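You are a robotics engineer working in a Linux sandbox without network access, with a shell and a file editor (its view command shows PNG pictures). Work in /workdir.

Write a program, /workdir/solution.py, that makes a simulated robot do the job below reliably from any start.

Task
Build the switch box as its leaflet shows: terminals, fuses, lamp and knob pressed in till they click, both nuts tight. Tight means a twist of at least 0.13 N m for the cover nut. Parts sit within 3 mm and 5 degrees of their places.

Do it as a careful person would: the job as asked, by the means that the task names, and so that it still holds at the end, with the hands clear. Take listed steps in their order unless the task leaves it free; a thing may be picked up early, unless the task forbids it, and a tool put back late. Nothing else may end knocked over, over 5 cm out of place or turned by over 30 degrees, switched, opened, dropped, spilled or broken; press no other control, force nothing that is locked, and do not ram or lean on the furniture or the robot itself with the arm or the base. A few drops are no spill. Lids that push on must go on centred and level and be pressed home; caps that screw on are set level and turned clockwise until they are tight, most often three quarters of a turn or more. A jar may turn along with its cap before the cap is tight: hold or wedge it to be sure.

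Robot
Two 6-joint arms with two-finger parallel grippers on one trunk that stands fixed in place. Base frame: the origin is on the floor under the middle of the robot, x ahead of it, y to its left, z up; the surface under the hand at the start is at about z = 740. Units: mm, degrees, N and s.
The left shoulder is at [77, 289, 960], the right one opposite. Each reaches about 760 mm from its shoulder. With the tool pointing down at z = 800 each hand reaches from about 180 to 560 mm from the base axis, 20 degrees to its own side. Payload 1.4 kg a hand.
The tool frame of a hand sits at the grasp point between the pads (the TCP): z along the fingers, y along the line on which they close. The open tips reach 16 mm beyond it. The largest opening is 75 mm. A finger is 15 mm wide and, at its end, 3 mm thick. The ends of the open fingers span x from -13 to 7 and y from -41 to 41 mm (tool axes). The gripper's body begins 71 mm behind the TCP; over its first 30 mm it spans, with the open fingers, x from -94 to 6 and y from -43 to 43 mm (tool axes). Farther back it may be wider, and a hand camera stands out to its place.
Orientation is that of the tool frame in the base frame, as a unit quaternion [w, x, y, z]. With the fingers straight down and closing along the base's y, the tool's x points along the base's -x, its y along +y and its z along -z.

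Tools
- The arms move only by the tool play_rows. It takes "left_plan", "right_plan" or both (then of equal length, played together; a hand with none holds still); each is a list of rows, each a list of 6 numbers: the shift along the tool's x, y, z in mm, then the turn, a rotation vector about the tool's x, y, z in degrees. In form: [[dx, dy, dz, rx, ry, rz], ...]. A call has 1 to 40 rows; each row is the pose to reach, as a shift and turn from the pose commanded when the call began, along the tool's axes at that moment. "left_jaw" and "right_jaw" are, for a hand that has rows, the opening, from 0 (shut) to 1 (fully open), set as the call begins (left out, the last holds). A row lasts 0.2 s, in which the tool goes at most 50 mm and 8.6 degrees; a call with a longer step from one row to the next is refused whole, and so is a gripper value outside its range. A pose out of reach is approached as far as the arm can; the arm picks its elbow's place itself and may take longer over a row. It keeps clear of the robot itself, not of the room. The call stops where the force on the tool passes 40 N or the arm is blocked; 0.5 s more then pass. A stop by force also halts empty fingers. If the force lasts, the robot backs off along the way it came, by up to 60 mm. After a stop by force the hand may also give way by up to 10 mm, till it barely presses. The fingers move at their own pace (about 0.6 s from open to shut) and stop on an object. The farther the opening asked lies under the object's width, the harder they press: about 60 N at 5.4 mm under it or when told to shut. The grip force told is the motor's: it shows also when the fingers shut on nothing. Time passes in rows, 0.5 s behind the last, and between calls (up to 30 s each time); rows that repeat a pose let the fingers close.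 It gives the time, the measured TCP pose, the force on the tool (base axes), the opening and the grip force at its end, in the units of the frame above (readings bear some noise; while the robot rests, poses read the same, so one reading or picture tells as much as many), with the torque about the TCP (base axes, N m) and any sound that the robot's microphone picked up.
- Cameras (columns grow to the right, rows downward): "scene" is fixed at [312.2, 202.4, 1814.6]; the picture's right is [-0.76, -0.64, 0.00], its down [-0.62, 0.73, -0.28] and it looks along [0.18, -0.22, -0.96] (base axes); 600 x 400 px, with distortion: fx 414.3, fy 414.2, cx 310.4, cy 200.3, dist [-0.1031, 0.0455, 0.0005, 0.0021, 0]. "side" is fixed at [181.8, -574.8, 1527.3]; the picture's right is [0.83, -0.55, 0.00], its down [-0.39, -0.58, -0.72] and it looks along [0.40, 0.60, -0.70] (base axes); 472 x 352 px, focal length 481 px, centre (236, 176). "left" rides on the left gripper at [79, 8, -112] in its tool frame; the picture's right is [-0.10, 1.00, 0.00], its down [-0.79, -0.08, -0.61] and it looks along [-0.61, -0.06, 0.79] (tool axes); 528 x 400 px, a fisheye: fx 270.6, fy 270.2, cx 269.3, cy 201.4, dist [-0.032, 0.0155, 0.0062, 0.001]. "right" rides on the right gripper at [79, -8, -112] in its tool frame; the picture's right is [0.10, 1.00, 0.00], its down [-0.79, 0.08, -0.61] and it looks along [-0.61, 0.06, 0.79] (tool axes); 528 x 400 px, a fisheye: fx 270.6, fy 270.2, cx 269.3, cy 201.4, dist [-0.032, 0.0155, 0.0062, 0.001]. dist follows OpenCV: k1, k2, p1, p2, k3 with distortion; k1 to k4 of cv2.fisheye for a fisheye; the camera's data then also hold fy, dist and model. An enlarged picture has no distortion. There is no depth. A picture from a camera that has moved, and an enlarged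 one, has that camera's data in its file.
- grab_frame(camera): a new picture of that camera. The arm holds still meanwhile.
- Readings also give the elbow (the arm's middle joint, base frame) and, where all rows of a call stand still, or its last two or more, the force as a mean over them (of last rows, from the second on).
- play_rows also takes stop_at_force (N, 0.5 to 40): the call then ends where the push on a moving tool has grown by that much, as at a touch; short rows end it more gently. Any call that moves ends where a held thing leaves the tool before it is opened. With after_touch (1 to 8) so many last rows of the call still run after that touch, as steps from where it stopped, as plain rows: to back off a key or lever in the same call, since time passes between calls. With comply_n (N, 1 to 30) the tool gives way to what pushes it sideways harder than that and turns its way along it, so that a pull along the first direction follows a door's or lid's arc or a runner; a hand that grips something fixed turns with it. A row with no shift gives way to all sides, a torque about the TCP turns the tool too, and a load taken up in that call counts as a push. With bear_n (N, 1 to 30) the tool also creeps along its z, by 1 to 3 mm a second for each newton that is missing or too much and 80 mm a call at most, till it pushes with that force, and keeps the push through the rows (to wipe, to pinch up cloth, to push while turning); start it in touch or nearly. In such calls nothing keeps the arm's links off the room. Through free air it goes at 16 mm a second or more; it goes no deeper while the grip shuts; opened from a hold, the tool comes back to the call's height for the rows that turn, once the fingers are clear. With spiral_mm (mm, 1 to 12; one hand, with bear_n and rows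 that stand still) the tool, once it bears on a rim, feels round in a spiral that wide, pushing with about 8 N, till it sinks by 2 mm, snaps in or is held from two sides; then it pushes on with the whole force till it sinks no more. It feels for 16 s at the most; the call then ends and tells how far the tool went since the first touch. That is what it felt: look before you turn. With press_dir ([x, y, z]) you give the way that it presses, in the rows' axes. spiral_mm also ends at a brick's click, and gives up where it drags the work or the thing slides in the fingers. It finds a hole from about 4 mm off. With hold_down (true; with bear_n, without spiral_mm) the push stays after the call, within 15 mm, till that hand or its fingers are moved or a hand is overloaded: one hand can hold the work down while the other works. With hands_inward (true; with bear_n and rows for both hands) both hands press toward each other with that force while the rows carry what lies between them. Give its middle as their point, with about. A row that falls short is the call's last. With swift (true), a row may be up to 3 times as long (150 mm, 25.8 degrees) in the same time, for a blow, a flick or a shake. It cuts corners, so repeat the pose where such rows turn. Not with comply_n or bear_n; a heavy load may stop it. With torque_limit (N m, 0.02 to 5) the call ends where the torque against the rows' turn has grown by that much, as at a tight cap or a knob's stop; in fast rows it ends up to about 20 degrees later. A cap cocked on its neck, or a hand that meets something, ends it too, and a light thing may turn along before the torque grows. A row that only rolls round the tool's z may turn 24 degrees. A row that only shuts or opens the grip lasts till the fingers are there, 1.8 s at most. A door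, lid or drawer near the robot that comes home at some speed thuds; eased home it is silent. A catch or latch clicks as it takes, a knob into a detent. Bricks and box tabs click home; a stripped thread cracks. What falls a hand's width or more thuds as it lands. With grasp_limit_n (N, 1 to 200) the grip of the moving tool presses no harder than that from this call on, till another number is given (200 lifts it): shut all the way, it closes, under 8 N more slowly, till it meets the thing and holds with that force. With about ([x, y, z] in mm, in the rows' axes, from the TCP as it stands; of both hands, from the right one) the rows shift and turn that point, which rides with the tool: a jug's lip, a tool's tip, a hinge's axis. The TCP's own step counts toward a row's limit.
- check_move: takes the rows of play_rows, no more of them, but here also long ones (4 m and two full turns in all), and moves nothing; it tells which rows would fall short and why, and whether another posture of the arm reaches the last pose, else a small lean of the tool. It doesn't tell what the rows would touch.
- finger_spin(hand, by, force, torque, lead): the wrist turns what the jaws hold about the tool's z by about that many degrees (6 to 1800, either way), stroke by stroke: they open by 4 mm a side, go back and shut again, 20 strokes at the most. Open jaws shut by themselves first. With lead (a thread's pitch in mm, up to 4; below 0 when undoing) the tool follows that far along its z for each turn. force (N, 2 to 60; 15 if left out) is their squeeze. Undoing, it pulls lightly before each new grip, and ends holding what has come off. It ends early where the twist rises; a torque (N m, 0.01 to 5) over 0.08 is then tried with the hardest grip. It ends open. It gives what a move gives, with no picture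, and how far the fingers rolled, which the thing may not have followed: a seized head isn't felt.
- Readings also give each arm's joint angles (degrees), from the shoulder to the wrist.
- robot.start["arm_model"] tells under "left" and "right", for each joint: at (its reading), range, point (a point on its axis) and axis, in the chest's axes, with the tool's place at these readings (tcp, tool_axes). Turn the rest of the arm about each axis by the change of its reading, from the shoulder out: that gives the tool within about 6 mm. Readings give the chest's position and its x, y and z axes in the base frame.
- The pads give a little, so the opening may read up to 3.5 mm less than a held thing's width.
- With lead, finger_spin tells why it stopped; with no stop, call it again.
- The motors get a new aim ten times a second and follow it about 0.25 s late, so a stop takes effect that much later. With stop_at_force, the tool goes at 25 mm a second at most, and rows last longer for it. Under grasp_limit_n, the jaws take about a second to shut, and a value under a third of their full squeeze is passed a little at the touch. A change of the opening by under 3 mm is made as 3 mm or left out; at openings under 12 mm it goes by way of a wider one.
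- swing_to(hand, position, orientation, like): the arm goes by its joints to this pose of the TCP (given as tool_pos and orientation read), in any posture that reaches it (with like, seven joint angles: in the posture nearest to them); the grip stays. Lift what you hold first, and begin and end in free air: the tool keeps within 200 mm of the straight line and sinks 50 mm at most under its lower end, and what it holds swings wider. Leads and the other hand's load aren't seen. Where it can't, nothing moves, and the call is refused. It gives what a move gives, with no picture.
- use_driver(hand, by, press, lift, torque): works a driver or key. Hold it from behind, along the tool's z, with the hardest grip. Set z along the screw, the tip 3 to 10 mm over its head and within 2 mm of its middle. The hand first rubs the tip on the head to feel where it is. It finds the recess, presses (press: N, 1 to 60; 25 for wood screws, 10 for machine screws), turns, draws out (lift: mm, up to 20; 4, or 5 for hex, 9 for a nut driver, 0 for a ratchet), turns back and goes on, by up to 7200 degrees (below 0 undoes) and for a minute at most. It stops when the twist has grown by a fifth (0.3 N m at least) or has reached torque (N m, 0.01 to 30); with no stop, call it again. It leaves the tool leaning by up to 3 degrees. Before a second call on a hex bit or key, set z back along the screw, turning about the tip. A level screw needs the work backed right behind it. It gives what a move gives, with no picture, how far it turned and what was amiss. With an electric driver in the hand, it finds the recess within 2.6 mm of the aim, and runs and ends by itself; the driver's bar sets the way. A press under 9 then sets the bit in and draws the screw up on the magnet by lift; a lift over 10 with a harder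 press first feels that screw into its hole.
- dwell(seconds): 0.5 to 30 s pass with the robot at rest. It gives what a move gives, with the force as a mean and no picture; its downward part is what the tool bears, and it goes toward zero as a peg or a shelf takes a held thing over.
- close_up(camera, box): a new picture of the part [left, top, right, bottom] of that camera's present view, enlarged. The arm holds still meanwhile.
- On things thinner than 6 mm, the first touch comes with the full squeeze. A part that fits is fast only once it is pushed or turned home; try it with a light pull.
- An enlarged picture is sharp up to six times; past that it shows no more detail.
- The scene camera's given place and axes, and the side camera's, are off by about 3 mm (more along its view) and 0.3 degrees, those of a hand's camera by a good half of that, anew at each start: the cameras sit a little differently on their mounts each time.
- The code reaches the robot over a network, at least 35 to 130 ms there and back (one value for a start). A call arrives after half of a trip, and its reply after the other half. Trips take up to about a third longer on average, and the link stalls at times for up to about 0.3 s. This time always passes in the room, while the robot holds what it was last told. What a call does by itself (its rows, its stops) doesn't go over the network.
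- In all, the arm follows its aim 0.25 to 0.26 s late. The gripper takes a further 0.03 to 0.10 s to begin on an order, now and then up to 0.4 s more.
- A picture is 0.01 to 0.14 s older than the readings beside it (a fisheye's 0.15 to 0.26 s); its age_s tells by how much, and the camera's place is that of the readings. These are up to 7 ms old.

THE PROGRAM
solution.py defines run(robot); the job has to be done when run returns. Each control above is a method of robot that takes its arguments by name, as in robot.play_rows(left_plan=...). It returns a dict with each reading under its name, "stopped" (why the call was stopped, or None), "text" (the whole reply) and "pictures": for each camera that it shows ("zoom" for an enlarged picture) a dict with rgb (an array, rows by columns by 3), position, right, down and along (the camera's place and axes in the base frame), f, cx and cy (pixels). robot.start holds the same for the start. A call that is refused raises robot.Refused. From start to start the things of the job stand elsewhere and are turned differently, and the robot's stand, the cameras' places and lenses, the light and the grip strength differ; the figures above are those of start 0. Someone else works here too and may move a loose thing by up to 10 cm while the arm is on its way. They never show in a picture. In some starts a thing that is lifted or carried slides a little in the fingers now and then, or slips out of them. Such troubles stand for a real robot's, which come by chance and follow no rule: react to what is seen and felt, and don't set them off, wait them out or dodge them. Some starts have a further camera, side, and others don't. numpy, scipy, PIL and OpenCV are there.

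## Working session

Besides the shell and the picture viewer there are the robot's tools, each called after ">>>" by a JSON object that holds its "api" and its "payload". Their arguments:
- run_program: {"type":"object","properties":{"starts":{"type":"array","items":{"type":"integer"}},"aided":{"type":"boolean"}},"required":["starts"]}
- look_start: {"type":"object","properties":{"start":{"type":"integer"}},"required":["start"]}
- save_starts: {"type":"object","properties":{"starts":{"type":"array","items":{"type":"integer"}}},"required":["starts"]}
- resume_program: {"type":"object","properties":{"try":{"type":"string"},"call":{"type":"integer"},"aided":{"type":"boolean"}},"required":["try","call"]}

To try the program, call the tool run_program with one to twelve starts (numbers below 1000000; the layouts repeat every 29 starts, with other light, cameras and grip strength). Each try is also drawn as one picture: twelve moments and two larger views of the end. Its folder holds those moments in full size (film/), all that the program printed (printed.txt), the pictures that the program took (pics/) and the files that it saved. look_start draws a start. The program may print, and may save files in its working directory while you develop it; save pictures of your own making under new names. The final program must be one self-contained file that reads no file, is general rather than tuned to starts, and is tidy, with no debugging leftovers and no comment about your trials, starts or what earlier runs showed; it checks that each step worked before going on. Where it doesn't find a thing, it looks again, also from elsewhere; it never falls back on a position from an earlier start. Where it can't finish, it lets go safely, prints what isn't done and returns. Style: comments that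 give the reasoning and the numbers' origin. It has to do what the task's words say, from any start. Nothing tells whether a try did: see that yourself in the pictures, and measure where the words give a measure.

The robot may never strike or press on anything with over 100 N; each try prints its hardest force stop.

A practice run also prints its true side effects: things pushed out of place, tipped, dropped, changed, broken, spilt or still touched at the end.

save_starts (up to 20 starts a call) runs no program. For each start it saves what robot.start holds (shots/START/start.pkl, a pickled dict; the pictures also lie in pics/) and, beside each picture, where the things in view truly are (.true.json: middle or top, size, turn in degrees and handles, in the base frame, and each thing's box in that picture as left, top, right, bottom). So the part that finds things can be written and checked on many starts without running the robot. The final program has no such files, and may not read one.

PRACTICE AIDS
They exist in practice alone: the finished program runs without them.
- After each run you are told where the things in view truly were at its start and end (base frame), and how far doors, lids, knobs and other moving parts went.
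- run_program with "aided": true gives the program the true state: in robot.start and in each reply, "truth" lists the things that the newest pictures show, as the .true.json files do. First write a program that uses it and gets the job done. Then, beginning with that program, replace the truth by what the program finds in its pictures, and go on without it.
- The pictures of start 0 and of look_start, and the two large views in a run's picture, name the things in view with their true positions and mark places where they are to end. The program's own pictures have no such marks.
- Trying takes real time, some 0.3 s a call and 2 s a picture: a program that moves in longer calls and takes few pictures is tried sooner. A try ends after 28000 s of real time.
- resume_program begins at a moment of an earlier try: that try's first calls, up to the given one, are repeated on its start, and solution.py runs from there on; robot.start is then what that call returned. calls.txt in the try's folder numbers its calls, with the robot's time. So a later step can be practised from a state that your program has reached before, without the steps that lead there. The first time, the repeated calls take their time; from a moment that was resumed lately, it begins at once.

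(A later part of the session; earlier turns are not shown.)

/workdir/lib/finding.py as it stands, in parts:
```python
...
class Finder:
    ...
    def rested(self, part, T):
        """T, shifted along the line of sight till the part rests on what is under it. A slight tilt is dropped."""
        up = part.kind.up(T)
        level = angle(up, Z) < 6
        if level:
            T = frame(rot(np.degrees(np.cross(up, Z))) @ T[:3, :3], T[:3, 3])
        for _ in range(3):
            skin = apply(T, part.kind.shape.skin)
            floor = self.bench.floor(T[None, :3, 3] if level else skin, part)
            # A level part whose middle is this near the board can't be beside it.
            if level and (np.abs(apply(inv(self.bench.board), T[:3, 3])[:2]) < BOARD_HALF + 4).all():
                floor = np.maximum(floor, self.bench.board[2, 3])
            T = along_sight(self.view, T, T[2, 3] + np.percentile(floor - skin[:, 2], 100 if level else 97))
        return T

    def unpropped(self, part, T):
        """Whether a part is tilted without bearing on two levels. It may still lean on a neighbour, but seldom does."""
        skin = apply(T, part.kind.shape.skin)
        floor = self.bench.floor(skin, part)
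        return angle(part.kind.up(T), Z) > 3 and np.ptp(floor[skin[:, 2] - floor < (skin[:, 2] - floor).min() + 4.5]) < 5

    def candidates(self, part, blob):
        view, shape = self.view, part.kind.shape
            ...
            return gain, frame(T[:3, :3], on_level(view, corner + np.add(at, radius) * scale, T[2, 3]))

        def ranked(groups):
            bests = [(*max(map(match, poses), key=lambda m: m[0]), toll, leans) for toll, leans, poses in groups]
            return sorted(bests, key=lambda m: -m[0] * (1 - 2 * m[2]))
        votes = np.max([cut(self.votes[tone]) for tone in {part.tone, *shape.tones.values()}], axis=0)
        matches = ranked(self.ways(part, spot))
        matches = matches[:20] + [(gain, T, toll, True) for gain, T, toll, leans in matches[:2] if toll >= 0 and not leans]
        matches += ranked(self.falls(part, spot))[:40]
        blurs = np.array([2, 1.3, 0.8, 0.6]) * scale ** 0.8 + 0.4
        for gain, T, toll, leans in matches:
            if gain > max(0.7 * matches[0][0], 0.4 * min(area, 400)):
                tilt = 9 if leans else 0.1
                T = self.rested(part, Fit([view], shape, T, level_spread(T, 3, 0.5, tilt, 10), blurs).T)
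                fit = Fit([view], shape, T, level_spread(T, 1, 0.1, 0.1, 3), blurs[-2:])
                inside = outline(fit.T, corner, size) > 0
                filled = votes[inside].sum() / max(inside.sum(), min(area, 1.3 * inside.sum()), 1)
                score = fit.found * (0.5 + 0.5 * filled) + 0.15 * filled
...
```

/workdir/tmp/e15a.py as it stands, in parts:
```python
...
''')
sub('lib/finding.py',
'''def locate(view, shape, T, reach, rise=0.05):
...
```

View /workdir/tmp/m.png

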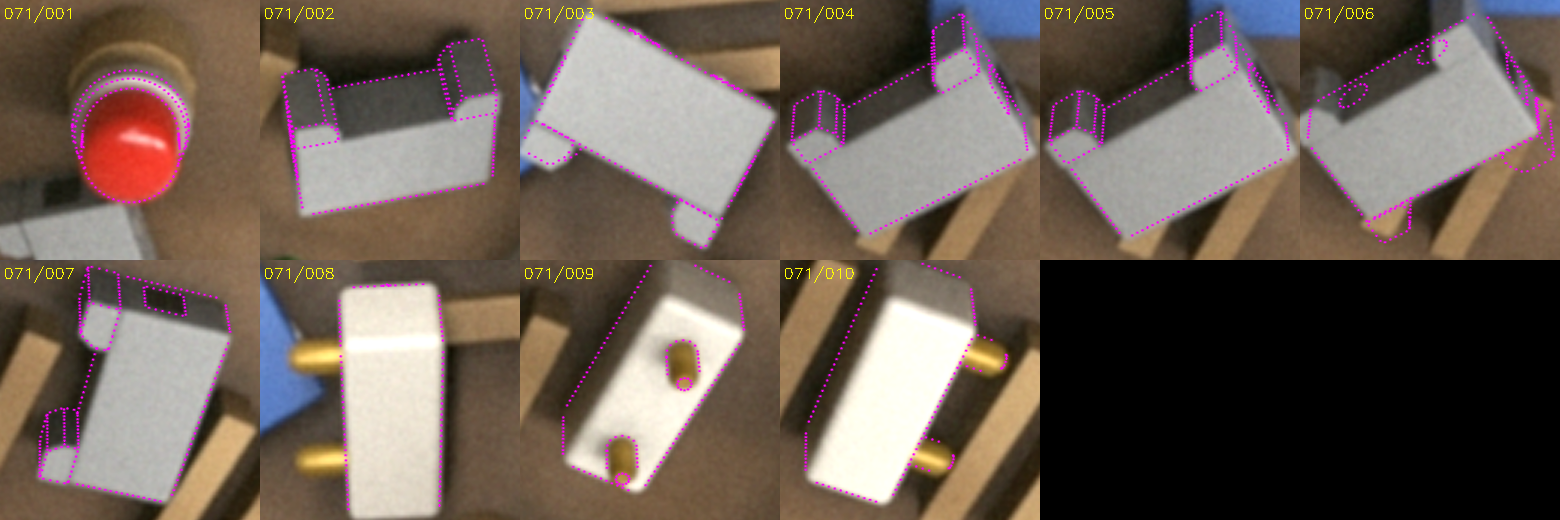

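```bash
cd /workdir; for k in 001 004 006 008; do python3 tmp/f5.py -t runs/071*/data/$k.pkl; grep cand tmp/trace.txt | awk '{print $(NF), $0}' | sort -rn | head -9 | cut -d' ' -f5- | sed 's/  */ /g'; grep -c cand tmp/trace.txt; done; grep -n "def lamp_shape" -A14 lib/models.py; cat lib/shapes.py | sed -n 1,136p
```

```text
071/001 seek pilot lam 2s [556.0, -225.0, 768.0] 0 err [ 3.  0. -0.] 19 BAD
 cand pilot lamp [ 562.59 -223.85 767.57] [-0.09 0.32 0.94] 212.31 0.06 True 0.79 0.53 0.69 0.62 
 cand pilot lamp [ 562.86 -223.77 767.43] [0.23 0.26 0.94] 227.60 0.06 True 0.79 0.55 0.69 0.60 
 cand pilot lamp [ 558.8 -223.99 774.14] [0.08 0.45 0.89] 244.51 0.06 True 0.77 0.52 0.67 0.57 
 cand pilot lamp [ 559.17 -224.11 774.65] [0. 0.58 0.81] 246.78 0.06 True 0.70 0.52 0.61 0.51 
 cand pilot lamp [ 558.81 -224.88 775.39] [ 0.04 0.43 -0.9 ] 246.75 0.06 True 0.62 0.49 0.53 0.38 
 cand pilot lamp [ 559.34 -224.52 774.04] [ 0. 0.81 -0.59] 246.09 0.06 True 0.64 0.50 0.56 0.37 
 cand pilot lamp [ 558.35 -224.65 775.31] [ 0.04 0.82 -0.57] 236.77 0.06 True 0.66 0.48 0.56 0.35 
 cand pilot lamp [ 564.05 -228.08 762.93] [-0. 1. -0.] 291.74 0.04 False 0.42 0.45 0.37 0.33 
 cand pilot lamp [ 558.96 -225. 775.64] [-0.17 0.33 -0.93] 235.05 0.06 True 0.61 0.47 0.52 0.32 
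49
071/004 seek grey term 10s [542.0, -180.0, 772.0] 93 err [  8.   4. -13.] -3 BAD
 cand grey terminal [ 553.57 -175.37 759.02] [-0. 1. 0.] 808.43 0.00 False 0.60 0.64 0.59 0.70 
 cand grey terminal [ 553.52 -175.34 759.02] [-0. 1. -0.] 808.43 0.00 False 0.60 0.64 0.59 0.70 
 cand grey terminal [ 553.57 -175.37 759.02] [ 0. -1. -0.] 820.78 0.06 False 0.60 0.64 0.59 0.65 
 cand grey terminal [ 553.48 -175.33 759.02] [-0. 1. -0.] 748.68 0.06 False 0.60 0.64 0.59 0.64 
 cand grey terminal [ 553.52 -175.35 759.02] [-0. 1. -0.] 802.61 0.06 False 0.60 0.64 0.59 0.64 
 cand grey terminal [ 549.56 -173.49 771.01] [0. 1. 0.] 715.42 0.00 False 0.55 0.54 0.51 0.64 
 cand grey terminal [ 553.51 -175.34 759.02] [-0. 1. -0.] 791.24 0.06 False 0.60 0.64 0.59 0.63 
 cand grey terminal [ 553.45 -175.33 759.02] [-0. 1. 0.] 809.76 0.06 False 0.60 0.64 0.59 0.63 
 cand grey terminal [ 549.55 -173.5 771.01] [-0. -1. 0.] 740.10 0.06 False 0.56 0.54 0.51 0.60 
208
071/006 seek grey term 9s [542.0, -180.0, 772.0] 93 err [ 4.  5. -1.] -3 BAD
 cand grey terminal [ 549.86 -173.98 771. ] [0. 1. 0.] 719.16 0.00 False 0.56 0.56 0.52 0.68 
 cand grey terminal [ 553.53 -176.14 759.01] [-0. 1. 0.] 815.03 0.00 False 0.58 0.65 0.57 0.67 
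 cand grey terminal [ 553.49 -176.13 759.01] [-0. 1. 0.] 815.03 0.00 False 0.57 0.65 0.57 0.67 
 cand grey terminal [ 554.03 -176.5 759.01] [ 0. -1. -0.] 818.78 0.06 False 0.60 0.64 0.59 0.65 
 cand grey terminal [ 549.85 -174.01 771. ] [-0. -1. 0.] 745.54 0.06 False 0.56 0.56 0.52 0.63 
 cand grey terminal [ 549.85 -173.98 771. ] [0. 1. 0.] 734.16 0.06 False 0.56 0.56 0.52 0.62 
 cand grey terminal [ 553.46 -176.11 759.01] [-0. 1. 0.] 826.39 0.06 False 0.58 0.65 0.57 0.62 
 cand grey terminal [ 553.43 -176.09 759.01] [-0. 1. -0.] 765.32 0.06 False 0.58 0.65 0.57 0.61 
 cand grey terminal [ 553.47 -176.13 759.01] [-0. 1. -0.] 809.25 0.06 False 0.57 0.65 0.57 0.61 
160
071/008 drop fuse carr 3s [534.0, -186.0, 769.0] 90 err [ 5.  4. -0.] -62 BAD
 cand fuse carrier [ 542.71 -181.77 768.61] [ 0.47 -0.01 0.88] 847.03 0.06 False 0.92 0.86 0.98 0.87 
 cand fuse carrier [ 538.44 -184.51 767.45] [0.4 0.91 0.1 ] 879.12 0.06 False 0.78 0.83 0.83 0.86 
 cand fuse carrier [ 537.73 -184.79 768.37] [0.39 0.92 0. ] 874.08 0.06 False 0.85 0.83 0.90 0.84 
 cand fuse carrier [ 537.62 -184.94 768.49] [ 0.38 0.92 -0.03] 955.00 0.06 False 0.81 0.82 0.86 0.83 
 cand fuse carrier [ 543.33 -181.93 768.41] [ 0.41 -0.05 0.91] 887.82 0.06 False 0.88 0.83 0.94 0.82 
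 cand fuse carrier [ 542.93 -186.96 772.58] [ 0.38 0.07 -0.92] 874.00 0.06 False 0.65 0.87 0.74 0.82 
 cand fuse carrier [ 537.82 -185.63 761.01] [0. 1. 0.] 930.05 0.00 False 0.78 0.84 0.85 0.79 
 cand fuse carrier [ 537.82 -185.63 761.01] [0. 1. 0.] 777.73 0.00 False 0.78 0.84 0.85 0.79 
 cand fuse carrier [ 542.56 -186.93 772.92] [ 0.38 -0. -0.93] 889.81 0.06 False 0.68 0.85 0.76 0.75 
47
141:def lamp_shape():
142-    s = Shape(1.0)
143-    s.dome(8.92, 4.1, 16, 4.2)
144-    s.circle(0, 0, 4.1, 8.92)
145-    s.rod(0, 0, 10.92, 0, 2.65, 'ls')
146-    s.paint('pale')
147-    s.circle(0, 0, 3.15, 10.38)
148-    s.rod(0, 0, 7.4, -13.7, 0, 's')
149-    s.paint('dark')
150-    s.rod(0, 0, 5.6, -16, -13.7, 'l')
151-    return s.done()
152-
153-
154-def cover_shape():
155-    """The cover's origin is in the middle of its upper face."""
from geometry import *

# ----------------------------------------------------------------------------------------------------
# Shapes
# ----------------------------------------------------------------------------------------------------


class Shape:
    """A thing as convex solids (to hide and to collide) and as edges (to be found in pictures)."""

    def __init__(self, step):
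        self.step = step
        self.hulls, self.rods, self.soft, self.rounding, self.tones = [], [], [], {}, {}
        self.points, self.tangents = np.zeros((0, 3)), np.zeros((0, 3))

    def paint(self, tone):
        """Gives the solid that was added last a colour of its own."""
        self.tones[len(self.hulls) - 1] = tone

    def add_edge(self, points, tangents):
        self.points = np.vstack([self.points, points])
        self.tangents = np.vstack([self.tangents, tangents])

    def line(self, *corners):
        for a, b in zip(np.array(corners[:-1], float), np.array(corners[1:], float)):
            n = max(1, round(norm(b - a) / self.step - 0.13))
            self.add_edge(a + np.outer((np.arange(n) + 0.5) / n, b - a), np.tile(unit(b - a), (n, 1)))

    def circle(self, x, y, z, r):
        a = np.linspace(0, 2 * np.pi, max(12, int(2 * np.pi * r / self.step)), endpoint=False)
        self.add_edge(np.c_[x + r * np.cos(a), y + r * np.sin(a), z + 0 * a], np.c_[-np.sin(a), np.cos(a), 0 * a])

    def prism(self, outline, axis, low, high, edges='lhs'):
        """A convex outline drawn out along an axis, with edges at its (l)ow end, (h)igh end and (s)ides."""
        ends = [np.insert(np.array(outline, float), axis, v, axis=1) for v in (low, high)]
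        self.hulls.append(np.vstack(ends))
        for key, ring in zip('lh', ends):
            if key in edges:
                self.line(*ring, ring[0])
        if 's' in edges:
            for a, b in zip(*ends):
                self.line(a, b)

    def block(self, x0, x1, y0, y1, z0, z1, edges='lhs', cut=0.0):
        self.prism(rectangle(x0, x1, y0, y1, cut), 2, z0, z1, edges)

    def soft_block(self, low, high, r):
        """A block whose edges are rounded with radius r."""
        self.block(*np.c_[low, high].ravel(), '')
        self.rounding[len(self.hulls) - 1] = 0.35 * r
        middle, half, axes = np.add(low, high) / 2, np.subtract(high, low) / 2 - r, np.eye(3)
        for k, a, b in itertools.product(range(3), (-1, 1), (-1, 1)):
            a, b = a * axes[k - 1], b * axes[k - 2]
            for t in np.linspace(-half[k], half[k], round(2 * half[k] / self.step - 0.13) + 2)[1:-1]:
                self.soft.append([middle + (a + b) * half + t * axes[k], axes[k], a * r, b * r])

    def rod(self, x, y, r, z0, z1, edges='lhs', ribs=0.0):
        """A rod along z. Ribs stand out by so much, and make its outline wider."""
        a = np.arange(12) * np.pi / 6
        self.prism(np.c_[x + r * np.cos(a), y + r * np.sin(a)], 2, z0, z1, '')
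        for key, z in zip('lh', (z0, z1)):
            if key in edges:
                self.circle(x, y, z, r)
        if 's' in edges:
            self.rods.append((x, y, r + ribs, z0, z1))

    def dome(self, r, z0, z1, rounding):
        """A rod round the z axis whose upper edge is rounded."""
        self.rods.append((0, 0, r, z0, z1 - rounding))
        outs = np.array([rot(Z * a) @ X for a in np.arange(0, 360, 360 / int(2 * np.pi * r / self.step))])
        self.soft += [[out * (r - rounding) + Z * (z1 - rounding), np.cross(Z, out), out * rounding, Z * rounding]
                      for out in outs]
        rings = ((r, z0), (r, z1 - rounding), (r - 0.3 * rounding, z1 - 0.3 * rounding), (r - rounding, z1))
        self.hulls.append(np.array([rot(Z * a) @ (x, 0, z) for x, z in rings for a in range(0, 360, 30)]))

    def done(self):
        faces = [np.unique(ConvexHull(h).equations.round(5), axis=0) for h in self.hulls]
        most = max(len(f) for f in faces)
        self.planes = np.array([np.vstack([f] + [f[:1]] * (most - len(f))) for f in faces], np.float32)
        self.rounding = np.array([[self.rounding.get(i, 0)] for i in range(len(faces))], np.float32)
        self.corners = np.vstack(self.hulls)
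        self.low, self.high = self.corners.min(axis=0), self.corners.max(axis=0)
        self.soft = np.reshape(self.soft, (-1, 4, 3))
        return self

    def edges(self, eye, shading):
        """Points and tangents of all edges, with the outlines of round parts as seen from `eye`."""
        points, tangents = [self.points], [self.tangents]
        if len(self.soft):
            # A rounded edge shows where the view grazes it; a tight one also by its shading, between two faces.
            core, along, a, b = self.soft.transpose(1, 0, 2)
            facing = [((eye - core - n) * n).sum(axis=1) > 0 for n in (a, b)]
            graze = unit(np.cross(along, eye - core))
            graze *= np.sign((graze * (a + b)).sum(axis=1, keepdims=True))
            out = np.where((facing[0] != facing[1])[:, None], graze, unit(a + b) * (shading & (norm(a) < 2))[:, None])
            points.append(core + out * norm(a)[:, None])
            tangents.append(along)
        for x, y, r, z0, z1 in self.rods:
            n = max(2, round((z1 - z0) / self.step - 0.13))
            z = z0 + (np.arange(n) + 0.5) / n * (z1 - z0)
            toward = np.arctan2(eye[1] - y, eye[0] - x)
            aside = np.arccos(r / max(np.hypot(eye[0] - x, eye[1] - y), r))
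            for a in (toward - aside, toward + aside):
                points.append(np.c_[x + r * np.cos(a) + 0 * z, y + r * np.sin(a) + 0 * z, z])
                tangents.append(np.tile(Z, (n, 1)))
        return np.vstack(points), np.vstack(tangents)

    def hides(self, points, eye, grow=-0.12):
        """Which points the solids, grown by `grow`, hide from `eye`."""
        normal, offset = self.planes[..., :3], self.planes[..., 3] + self.rounding - np.float32(grow)
        start = (normal @ eye.astype(np.float32) + offset)[..., None]
        rate = normal @ (points - eye).astype(np.float32).T
        t = -start / np.where(np.abs(rate) < 1e-6, np.float32(1e-6), rate)
        enter = np.where(rate <= -1e-6, t, 0).max(axis=1)
        leave = np.where(rate > -1e-6, t, 1).min(axis=1)
        return (enter < np.minimum(leave, 1)).any(axis=0)

    def distance(self, points):
        """Each point's distance from the nearest solid (below 0 inside; too small off corners)."""
        heights = self.planes[..., :3] @ np.asarray(points, np.float32).T + self.planes[..., 3:]
        return heights.max(axis=1).min(axis=0)

    def top(self, points):
        """The height of the highest solid over or under each point (-inf beside them all)."""
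        sides = self.planes[..., :2] @ np.asarray(points, np.float32)[:, :2].T + self.planes[..., 3:]
        up = self.planes[..., 2:3]
        z = np.where(up > 0.01, -sides / np.maximum(up, 0.01), np.inf).min(axis=1)
        return np.where((sides + up * z[:, None]).max(axis=1) < 0.05, z, -np.inf).max(axis=0)

    def skin(self):
        """Points on the solids' edges, at most 4 mm apart."""
        pairs = [h[list(pair)] for h in self.hulls for face in ConvexHull(h).simplices
                 for pair in itertools.combinations(face, 2)]
        points = np.vstack([np.linspace(a, b, int(norm(b - a) / 4) + 2) for a, b in pairs])
        return points[np.unique((points / 2).round(), axis=0, return_index=True)[1]]
```

```bash
cd /workdir; python3 - <<'E'
def sub(p,old,new):
    s=open(p).read();assert s.count(old)==1,(p,old,s.count(old));open(p,'w').write(s.replace(old,new))
f='lib/finding.py'
sub(f,'''        matches += ranked(self.falls(part, spot))[:40]
''','''        # Of so many poses a wrong one may suit the edges, so they also pay for what they leave of the blob.
        falls = ranked(self.falls(part, spot))[:40]
        matches += [(gain, T, toll + 1 - gain / max(falls[0][0], 1), leans) for gain, T, toll, leans in falls]
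''')
sub(f,'''            floor = self.bench.floor(T[None, :3, 3] if level else skin, part)
''','''            floor = self.bench.floor(skin, part)
            if level:       # what lies under less than a quarter of a level part is beside it
                floor = np.minimum(floor, np.percentile(floor, 75))
''')
E
python3 tmp/f5.py runs/071*/data/*.pkl; python3 tmp/f5.py -t runs/071*/data/001.pkl; grep cand tmp/trace.txt | grep -v " 0.[0-9][0-9] True" | sed 's/  */ /g' | head -20
```

```text
071/001 seek pilot lam 2s [556.0, -225.0, 768.0] 0 err [-1.  0.  6.] 27 BAD
071/002 drop grey term 3s [540.0, -70.0, 765.0] 98 err [ 2.  3. -3.] -2 
071/003 drop grey term 3s [542.0, -180.0, 772.0] 93 err [ 1. -0. -2.] 2 
071/004 seek grey term 9s [542.0, -180.0, 772.0] 93 err [  8.   4. -13.] -3 BAD
071/005 seek grey term 8s [542.0, -180.0, 772.0] 93 err [  8.   3. -13.] -3 BAD
071/006 seek grey term 8s [542.0, -180.0, 772.0] 93 err [ 4.  5. -1.] -3 BAD
071/007 drop grey term 8s [540.0, -135.0, 759.0] 90 err [-1.  0.  0.] 0 
071/008 drop fuse carr 3s [534.0, -186.0, 769.0] 90 err [-0.  0. -1.] 2 
071/009 drop fuse carr 6s [538.0, -74.0, 766.0] 180 err [1. 0. 0.] 0 
071/010 drop fuse carr 6s [553.0, -132.0, 761.0] 90 err [-0.  1.  0.] 0 
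071/001 seek pilot lam 2s [556.0, -225.0, 768.0] 0 err [-1.  0.  6.] 27 BAD
[ 2s] cand pilot lamp [ 552.67 -227.5 774.18] [ 0. 0.98 -0.21] 284.90 0.02 False 0.38 0.40 0.32 0.22 
[ 2s] cand pilot lamp [ 555.84 -228.62 772.96] [-0. 1. -0.] 291.74 0.04 False 0.41 0.41 0.35 0.28 
[ 2s] cand pilot lamp [ 562.15 -228.13 762.6 ] [-0. 0.97 0.24] 302.48 0.06 False 0.35 0.50 0.34 0.20 
[ 2s] cand pilot lamp [ 552.79 -227.79 773.3 ] [ 0. 0.98 -0.21] 268.11 0.02 False 0.35 0.31 0.28 0.15 
[ 2s] cand pilot lamp [ 552.99 -225.12 774.42] [0. 1. 0.] 269.23 0.04 False 0.37 0.31 0.29 0.10 
[ 2s] cand pilot lamp [ 551.79 -225.46 774.1 ] [0. 0.97 0.24] 257.99 0.06 False 0.39 0.33 0.31 0.16 
[ 2s] cand pilot lamp [ 566.46 -227.06 774.18] [ 0. 0.98 -0.21] 235.12 0.02 False 0.40 0.34 0.32 0.23 
[ 2s] cand pilot lamp [ 569.73 -224.21 763.24] [ 0. 0.98 -0.21] 231.75 0.02 False 0.41 0.44 0.36 0.25 
[ 2s] cand pilot lamp [ 566.19 -226.69 772.96] [ 0. 1. -0.] 233.56 0.04 False 0.46 0.37 0.37 0.28 
[ 2s] cand pilot lamp [ 565.74 -225.72 772.68] [0. 0.97 0.24] 237.39 0.06 False 0.54 0.40 0.44 0.38 
[ 2s] cand pilot lamp [ 562.37 -224.94 772.96] [-0. 1. -0.] 217.61 0.04 False 0.49 0.33 0.38 0.28 
[ 2s] cand pilot lamp [ 563.27 -225.28 773.45] [0. 0.97 0.24] 216.47 0.06 False 0.42 0.32 0.33 0.18 
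[ 2s] cand pilot lamp [ 552.68 -227.54 774.18] [-0. 0.98 -0.21] 284.90 0.02 False 0.38 0.40 0.32 0.23 
[ 2s] cand pilot lamp [ 555.78 -228.59 772.96] [-0. 1. -0.] 291.74 0.04 False 0.40 0.41 0.34 0.30 
[ 2s] cand pilot lamp [ 555.89 -229.31 772.34] [0. 0.97 0.24] 301.25 0.06 False 0.37 0.41 0.32 0.23 
[ 2s] cand pilot lamp [ 555.81 -228.64 772.96] [-0. 1. -0.] 291.75 0.09 False 0.41 0.41 0.35 0.24 
[ 2s] cand pilot lamp [ 552.85 -225. 774.42] [0. 1. 0.] 269.23 0.17 False 0.39 0.31 0.30 0.01 
[ 2s] cand pilot lamp [ 552.66 -227.6 774.18] [-0. 0.98 -0.21] 267.84 0.17 False 0.38 0.40 0.32 0.07 
[ 3s] cand pilot lamp [ 566.09 -226.85 774.19] [ 0. 0.98 -0.21] 238.20 0.27 False 0.42 0.35 0.33 0.02 
[ 3s] cand pilot lamp [ 565.34 -227. 772.68] [0. 0.97 0.24] 233.56 0.28 False 0.52 0.37 0.41 0.14 
```

```bash
cd /workdir; ls; ls lib good; diff -r lib lib_ctx19
```

```text
build.py
exp
good
lib
lib_ctx10
lib_ctx11
lib_ctx12
lib_ctx13
lib_ctx14
lib_ctx15
lib_ctx16_rummage
lib_ctx17
lib_ctx18
lib_ctx19
lib_ctx4
lib_ctx5
lib_ctx7
lib_ctx9
pics
runs
shots
snap
solution.py
src
start0
tmp
trace.txt
good:
lib_v1
v1.py
v2.py
v3.py
v4.py
v5.py
v6.py

lib:
__pycache__
arm.py
devtools.py
finding.py
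geometry.py
hands.py
head.txt
job.py
models.py
shapes.py
things.py
tracing.py
vision.py
diff -r lib/finding.py lib_ctx19/finding.py
68,69c68,69
<     def __init__(self, view, bench, parts, close=False):
<         self.view, self.bench, self.parts, self.close, self.sightings = view, bench, list(parts), close, {}
---
>     def __init__(self, view, bench, parts):
>         self.view, self.bench, self.parts, self.sightings = view, bench, list(parts), {}
152,158d151
<     def falls(self, part, spot):
<         """More such groups, 20 degrees apart, for a close view: a fallen part may lean any way on what is beside it."""
<         if self.close and min(self.bench.clearance(spot[None] + 6 * Z, part)[1:]) < 22:
<             for tilt, yaws in itertools.product(range(10, 180, 20), np.split(np.arange(0, 360, 15), 4)):
<                 for roll in np.arange(0, 360 / len(part.kind.twins), 20 / np.sin(np.radians(tilt))):
<                     yield 0.06, True, [shift(spot + 12 * Z) @ turn(Z * yaw) @ turn(X * tilt) @ turn(Z * roll) for yaw in yaws]
< 
167,169c160
<             floor = self.bench.floor(skin, part)
<             if level:       # what lies under less than a quarter of a level part is beside it
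<                 floor = np.minimum(floor, np.percentile(floor, 75))
---
>             floor = self.bench.floor(T[None, :3, 3] if level else skin, part)
207,210d197
< 
<         def ranked(groups):
<             bests = [(*max(map(match, poses), key=lambda m: m[0]), toll, leans) for toll, leans, poses in groups]
<             return sorted(bests, key=lambda m: -m[0] * (1 - 2 * m[2]))
212c199,200
<         matches = ranked(self.ways(part, spot))
---
>         matches = [(*max(map(match, poses), key=lambda m: m[0]), toll, leans) for toll, leans, poses in self.ways(part, spot)]
>         matches.sort(key=lambda m: -m[0] * (1 - 2 * m[2]))
214,216d201
<         # Of so many poses a wrong one may suit the edges, so they also pay for what they leave of the blob.
<         falls = ranked(self.falls(part, spot))[:40]
<         matches += [(gain, T, toll + 1 - gain / max(falls[0][0], 1), leans) for gain, T, toll, leans in falls]
diff -r lib/job.py lib_ctx19/job.py
73c73
<     def find_missing(self, view, spot, ghosts=(), close=False):
---
>     def find_missing(self, view, spot, ghosts=()):
80c80
<         Finder(view, bench, [part for part in self.missing() if part is not bench.cover], close).find(ghosts)
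---
>         Finder(view, bench, [part for part in self.missing() if part is not bench.cover]).find(ghosts)
105c105
<                 self.find_missing(self.use(list(self.hands)[int(spot[1] < 0)]).look_over(spot, 125), spot, close=True)
---
>                 self.find_missing(self.use(list(self.hands)[int(spot[1] < 0)]).look_over(spot, 125), spot)
```

```bash
cd /workdir; cat lib/finding.py
```

```text
from things import *

# ----------------------------------------------------------------------------------------------------
# Finding the things
# ----------------------------------------------------------------------------------------------------

# Colours are taken as logarithms against the board's, which takes out the light. Hues: red and blue over green.
# A shaded face is lit by the wood round it, so each hue is taken as the way from two thirds of it to the whole.
HUES = {'wood': (0, 0), 'plain': (-0.19, 0.18), 'blue': (-0.54, 0.61), 'green': (-0.73, -0.34),
        'brass': (-0.02, -0.45), 'gleam': (-0.14, -0.14), 'red': (1.08, -0.07)}
TABLE_COLOUR = np.array([0.25, 0.27, 0.18])
# Plain things differ in their level of green: black is -0.3 (0.1 where it gleams), a grey terminal 0.4, a fuse 0.77.
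BLACK_BELOW, DARK_BELOW, PALE_ABOVE, FUSE_ABOVE = -0.55, 0.22, -0.15, 0.58
GLEAM_ABOVE = 0.52      # brass that mirrors a lamp has nearly the table's hue, but is lighter


def outlines(view, shape, T, tone=None):
    """The outlines of a shape's solids in a view; with a tone, of those that have it (pale, if not painted)."""
    return [cv2.convexHull(view.project(apply(T, hull)).astype(np.float32))[:, 0]
            for k, hull in enumerate(shape.hulls) if tone in (None, shape.tones.get(k, 'pale'))]


def fill(image, polygons, value, rim=0):
    for polygon in polygons:
        polygon = np.int32(np.clip(polygon, -1e4, 1e4) * 16)
        cv2.fillConvexPoly(image, polygon, value, shift=4)
        if rim:
            cv2.polylines(image, [polygon], True, value, 2 * rim, shift=4)
    return image


def on_level(view, uv, z):
    """The point at the height z that shows at a pixel."""
    ray = view.rays(uv)[0]
    return view.T[:3, 3] + ray * (z - view.T[2, 3]) / min(ray[2], -0.01)


def along_sight(view, T, z):
    """T, shifted along the line of sight till its origin is at the height z."""
    return frame(T[:3, :3], on_level(view, view.project(T[:3, 3]), z))


def level_spread(T, aside, up, tilt, yaw):
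    """The covariance of the pose T from its deviations in the room's axes."""
    return spread_in(frame(T[:3, :3].T), (aside, aside, up, tilt, tilt, yaw))


def level_fit(view, shape, T, rise=0.05):
    """The fit of a large thing that stands level within about 10 mm of T."""
    return Fit([view], shape, T, (8, 8, rise, 0.02, 0.02, 3), (12, 8, 6, 4, 2.5, 1.5, 1.2))


def locate(view, shape, T, reach, rise=0.05):
    """The best fit of a large thing that stands level, within `reach` mm of T and turned any way."""
    pixels, best = reach * view.f / norm(T[:3, 3] - view.T[:3, 3]), None
    for yaw in sorted(range(-87, 91, 3), key=abs):
        for S in search(view, shape, T @ turn(Z * yaw), pixels, count=2):
            fit = level_fit(view, shape, along_sight(view, frame(T[:3, :3] @ rot(Z * yaw), S[:3, 3]), T[2, 3]), rise)
            best = fit if best is None or fit.found * fit.count > best.found * best.count else best
        if best.found > 0.6:
            break
    return best


class Finder:
    """Finds loose parts in one view: by colour, then by outline in every way that they may lie, then by edges."""

    def __init__(self, view, bench, parts, close=False):
        self.view, self.bench, self.parts, self.close, self.sightings = view, bench, list(parts), close, {}
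        view.screens += [(BOX, bench.box, 0.5), (FIXTURES, bench.board, -1.0)]
        view.shading = True         # it shifts with the light, so it spoils a measure, but it tells which way up a part is
        log = np.log(cv2.GaussianBlur(view.rgb.astype(np.float32), (0, 0), 1.2) + 10)
        uv = view.grid(30)
        ground = np.array([on_level(view, p, bench.board[2, 3]) for p in uv])
        off_board = (np.abs(apply(inv(bench.board), ground)[:, :2]) > BOARD_HALF).any(axis=1)
        wood = log[uv[:, 1].astype(int), uv[:, 0].astype(int)] - np.outer(off_board, TABLE_COLOUR)
        log -= np.median(wood[view.unscreened(ground) | (np.arange(len(uv)) == 0)], axis=0).astype(np.float32)
        self.level = log[..., 1]
        far = np.array([np.minimum(*((log[..., 0] - self.level - share * red) ** 2
                                     + (log[..., 2] - self.level - share * blue) ** 2 for share in (0.67, 1)))
                        for red, blue in HUES.values()])
        like = np.exp((far.min(axis=0) - far) / 0.008)
        like = dict(zip(HUES, like / like.sum(axis=0)))
        # The board's sheen is half plain, so the less plain a pixel is, the darker it has to be to count as dark.
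        plain = np.minimum((log[..., 2] - log[..., 0]) / np.ptp(HUES['plain']), 1)
        like['dark'] = np.maximum(like['plain'] * (self.level < DARK_BELOW - 0.8 * (1 - plain)), self.level < BLACK_BELOW)
        like['pale'] = like['plain'] * np.clip(0.5 + 2 * (self.level - PALE_ABOVE), 0.3, 1)
        like['brass'] += like.pop('gleam') * (self.level > GLEAM_ABOVE)
        # A pixel votes for a tone (1) or against it (-1); where a known thing has that tone, it says nothing.
        self.votes = {tone: (2 * share - 1) * view.rgb.any(axis=2) for tone, share in like.items()}
        for shape, T, _ in view.screens:
            if shape is not FIXTURES:
                self.strike_out(shape, T)
        for part in bench.parts:
            if part.T is not None and part not in parts:
                self.strike_out(part.kind.shape, part.T)

    def strike_out(self, shape, T):
        """Small parts may still be found on the box and the cover, where those have another tone."""
        if (apply(inv(self.view.T) @ T, shape.corners)[:, 2] > 1).any():
            for tone, votes in self.votes.items():
                fill(votes, outlines(self.view, shape, T, tone if shape in (BOX, COVER.shape) else None), 0, rim=3)

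    def find(self, ghosts=()):
        """Gives the parts their poses, the surest first."""
        while self.parts:
            blobs = {tone: self.blobs(tone) for tone in {part.tone for part in self.parts}}
            options = [(*self.sighting(part, blob), part) for part in self.parts for blob in blobs[part.tone]]
            options = [(worth, score, T, part) for worth, score, T, part in options
                       if score > 0.45 and self.likely(part, T[:3, 3], ghosts)]
            if not options:
                break
            worth, score, T, part = max(options, key=lambda option: 0.5 * option[0] + option[1])
            trace('found', part.name, worth, score, np.r_[T[:3, 3], T[2, :3]], np.sort([o[1] for o in options if o[3] is part])[-3:])
            part.T = T
            self.strike_out(part.kind.shape, T)
            self.parts.remove(part)

    def likely(self, part, spot, ghosts):
        """A part lies neither where another does, nor where its kind has proved a ghost, nor behind the board."""
        return (self.bench.vacant(spot) and all(norm(spot - place) > 9 for kind, place in ghosts if kind is part.kind)
                and apply(inv(self.bench.board), spot)[0] < BOARD_HALF[0] + 35)

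    def blobs(self, tone):
        """Boxes round the patches of a tone: left, top, width, height and their area."""
        mask = cv2.morphologyEx(np.uint8(self.votes[tone] > 0.2), cv2.MORPH_OPEN, np.ones((7, 7)))
        return [tuple(blob) for blob in cv2.connectedComponentsWithStats(mask)[2][1:] if blob[4] > 150]

    def sighting(self, part, blob):
        """The pose in which the part explains a blob best: how much speaks for it, how well (0 to 1) it fits, the pose."""
        key = part.kind, part.tone, blob
        if key not in self.sightings:
            self.sightings[key] = max(self.candidates(part, blob), key=lambda option: option[0], default=(0, 0, None))
        return self.sightings[key]

    def ways(self, part, spot):
        """Groups of like poses that a part may have at a spot, with a toll for an unlikely lie, and if they lean."""
        kind, board = part.kind, self.bench.board
        local, in_box = apply(inv(board), spot), (np.abs(apply(inv(self.bench.box), spot)[:2]) < BOX.high[:2]).all()
        # A part may lean on the board's edge, or any way on the fittings in the box.
        slopes = [(k, np.sign(local[k]) * degrees) for k in (0, 1) for degrees in (17, 33) if abs(abs(local[k]) - BOARD_HALF[k] - 5) < 22]
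        slopes += [(k, degrees) for k in (0, 1) for degrees in (-25, 25) if in_box]
        leans = [np.eye(4)] + [turn(np.cross(Z, board[:3, k]) * degrees) for k, degrees in slopes]
        for (k, lie), lean in itertools.product(enumerate(kind.lies), leans):
            yaws = np.arange(0, 360 // (len(kind.twins) if abs(lie[2, 2]) > 0.9 else 1), 15)
            for some in np.split(yaws, 4 if len(yaws) == 24 else 1):
                yield 0.02 * k, lean is not leans[0], [shift(spot) @ lean @ turn(Z * yaw) @ lie for yaw in some]
        for T in self.bench.stands(kind):
            if norm((T[:3, 3] - spot)[:2] / [2, 1]) < 15:
                yield -0.15, False, [T @ turn(Z * yaw) for yaw in (-8, 0, 8)]

    def falls(self, part, spot):
        """More such groups, 20 degrees apart, for a close view: a fallen part may lean any way on what is beside it."""
        if self.close and min(self.bench.clearance(spot[None] + 6 * Z, part)[1:]) < 22:
            for tilt, yaws in itertools.product(range(10, 180, 20), np.split(np.arange(0, 360, 15), 4)):
                for roll in np.arange(0, 360 / len(part.kind.twins), 20 / np.sin(np.radians(tilt))):
                    yield 0.06, True, [shift(spot + 12 * Z) @ turn(Z * yaw) @ turn(X * tilt) @ turn(Z * roll) for yaw in yaws]

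    def rested(self, part, T):
        """T, shifted along the line of sight till the part rests on what is under it. A slight tilt is dropped."""
        up = part.kind.up(T)
        level = angle(up, Z) < 6
        if level:
            T = frame(rot(np.degrees(np.cross(up, Z))) @ T[:3, :3], T[:3, 3])
        for _ in range(3):
            skin = apply(T, part.kind.shape.skin)
            floor = self.bench.floor(skin, part)
            if level:       # what lies under less than a quarter of a level part is beside it
                floor = np.minimum(floor, np.percentile(floor, 75))
            # A level part whose middle is this near the board can't be beside it.
            if level and (np.abs(apply(inv(self.bench.board), T[:3, 3])[:2]) < BOARD_HALF + 4).all():
                floor = np.maximum(floor, self.bench.board[2, 3])
            T = along_sight(self.view, T, T[2, 3] + np.percentile(floor - skin[:, 2], 100 if level else 97))
        return T

    def unpropped(self, part, T):
        """Whether a part is tilted without bearing on two levels. It may still lean on a neighbour, but seldom does."""
        skin = apply(T, part.kind.shape.skin)
        floor = self.bench.floor(skin, part)
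        return angle(part.kind.up(T), Z) > 3 and np.ptp(floor[skin[:, 2] - floor < (skin[:, 2] - floor).min() + 4.5]) < 5

    def candidates(self, part, blob):
        view, shape = self.view, part.kind.shape
        middle, z = np.add(blob[:2], np.divide(blob[2:4], 2)), self.bench.board[2, 3]
        z = self.bench.floor(on_level(view, middle, z + 10)[None], part)[0]
        spot = on_level(view, middle, z + 10) - 10 * Z
        scale = view.f / max(apply(inv(view.T), spot)[2], 1)       # pixels a mm; the outlines are matched at one a mm
        area = blob[4] / scale ** 2
        if not 60 < area < 3500:
            return
        radius = int(1.3 * part.kind.radius) + 4
        # A part's middle is within its blob, except that only one end of the lamp is red.
        size = (np.divide(blob[2:4], scale) + 2 * radius + 20 * (part.kind is LAMP)).astype(int)
        corner = middle - size * scale / 2

        def cut(image):
            warp = np.c_[np.eye(2) * scale, corner]
            return cv2.warpAffine(cv2.blur(image, (round(scale),) * 2), warp, size.tolist(), flags=cv2.WARP_INVERSE_MAP | 1)

        def outline(T, origin, extent):
            return fill(np.zeros(extent[::-1], np.float32), [(p - origin) / scale for p in outlines(view, shape, T)], 1)

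        def match(T):
            template = outline(T, view.project(T[:3, 3]) - radius * scale, (2 * radius,) * 2)
            _, gain, _, at = cv2.minMaxLoc(cv2.matchTemplate(votes, template, cv2.TM_CCORR))
            return gain, frame(T[:3, :3], on_level(view, corner + np.add(at, radius) * scale, T[2, 3]))

        def ranked(groups):
            bests = [(*max(map(match, poses), key=lambda m: m[0]), toll, leans) for toll, leans, poses in groups]
            return sorted(bests, key=lambda m: -m[0] * (1 - 2 * m[2]))
        votes = np.max([cut(self.votes[tone]) for tone in {part.tone, *shape.tones.values()}], axis=0)
        matches = ranked(self.ways(part, spot))
        matches = matches[:20] + [(gain, T, toll, True) for gain, T, toll, leans in matches[:2] if toll >= 0 and not leans]
        # Of so many poses a wrong one may suit the edges, so they also pay for what they leave of the blob.
        falls = ranked(self.falls(part, spot))[:40]
        matches += [(gain, T, toll + 1 - gain / max(falls[0][0], 1), leans) for gain, T, toll, leans in falls]
        blurs = np.array([2, 1.3, 0.8, 0.6]) * scale ** 0.8 + 0.4
        for gain, T, toll, leans in matches:
            if gain > max(0.7 * matches[0][0], 0.4 * min(area, 400)):
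                tilt = 9 if leans else 0.1
                T = self.rested(part, Fit([view], shape, T, level_spread(T, 3, 0.5, tilt, 10), blurs).T)
                fit = Fit([view], shape, T, level_spread(T, 1, 0.1, 0.1, 3), blurs[-2:])
                inside = outline(fit.T, corner, size) > 0
                filled = votes[inside].sum() / max(inside.sum(), min(area, 1.3 * inside.sum()), 1)
                score = fit.found * (0.5 + 0.5 * filled) + 0.15 * filled
                if part.tone == 'pale' and inside.any():
                    light = np.percentile(cut(self.level)[inside], 70)
                    score -= np.clip((FUSE_ABOVE - light) * (1 if part.kind is FUSE else -1), 0, 0.15)
                worth = fit.evidence(view, 1.6 * scale) / (4 * part.kind.radius) + 0.5 * filled - toll
                worth -= 0.15 * self.unpropped(part, fit.T)
                trace('  cand', part.name, fit.T[:3, 3], fit.T[2, :3], gain, toll, self.unpropped(part, fit.T), fit.found, filled, score, worth)
                yield worth, score, fit.T
```

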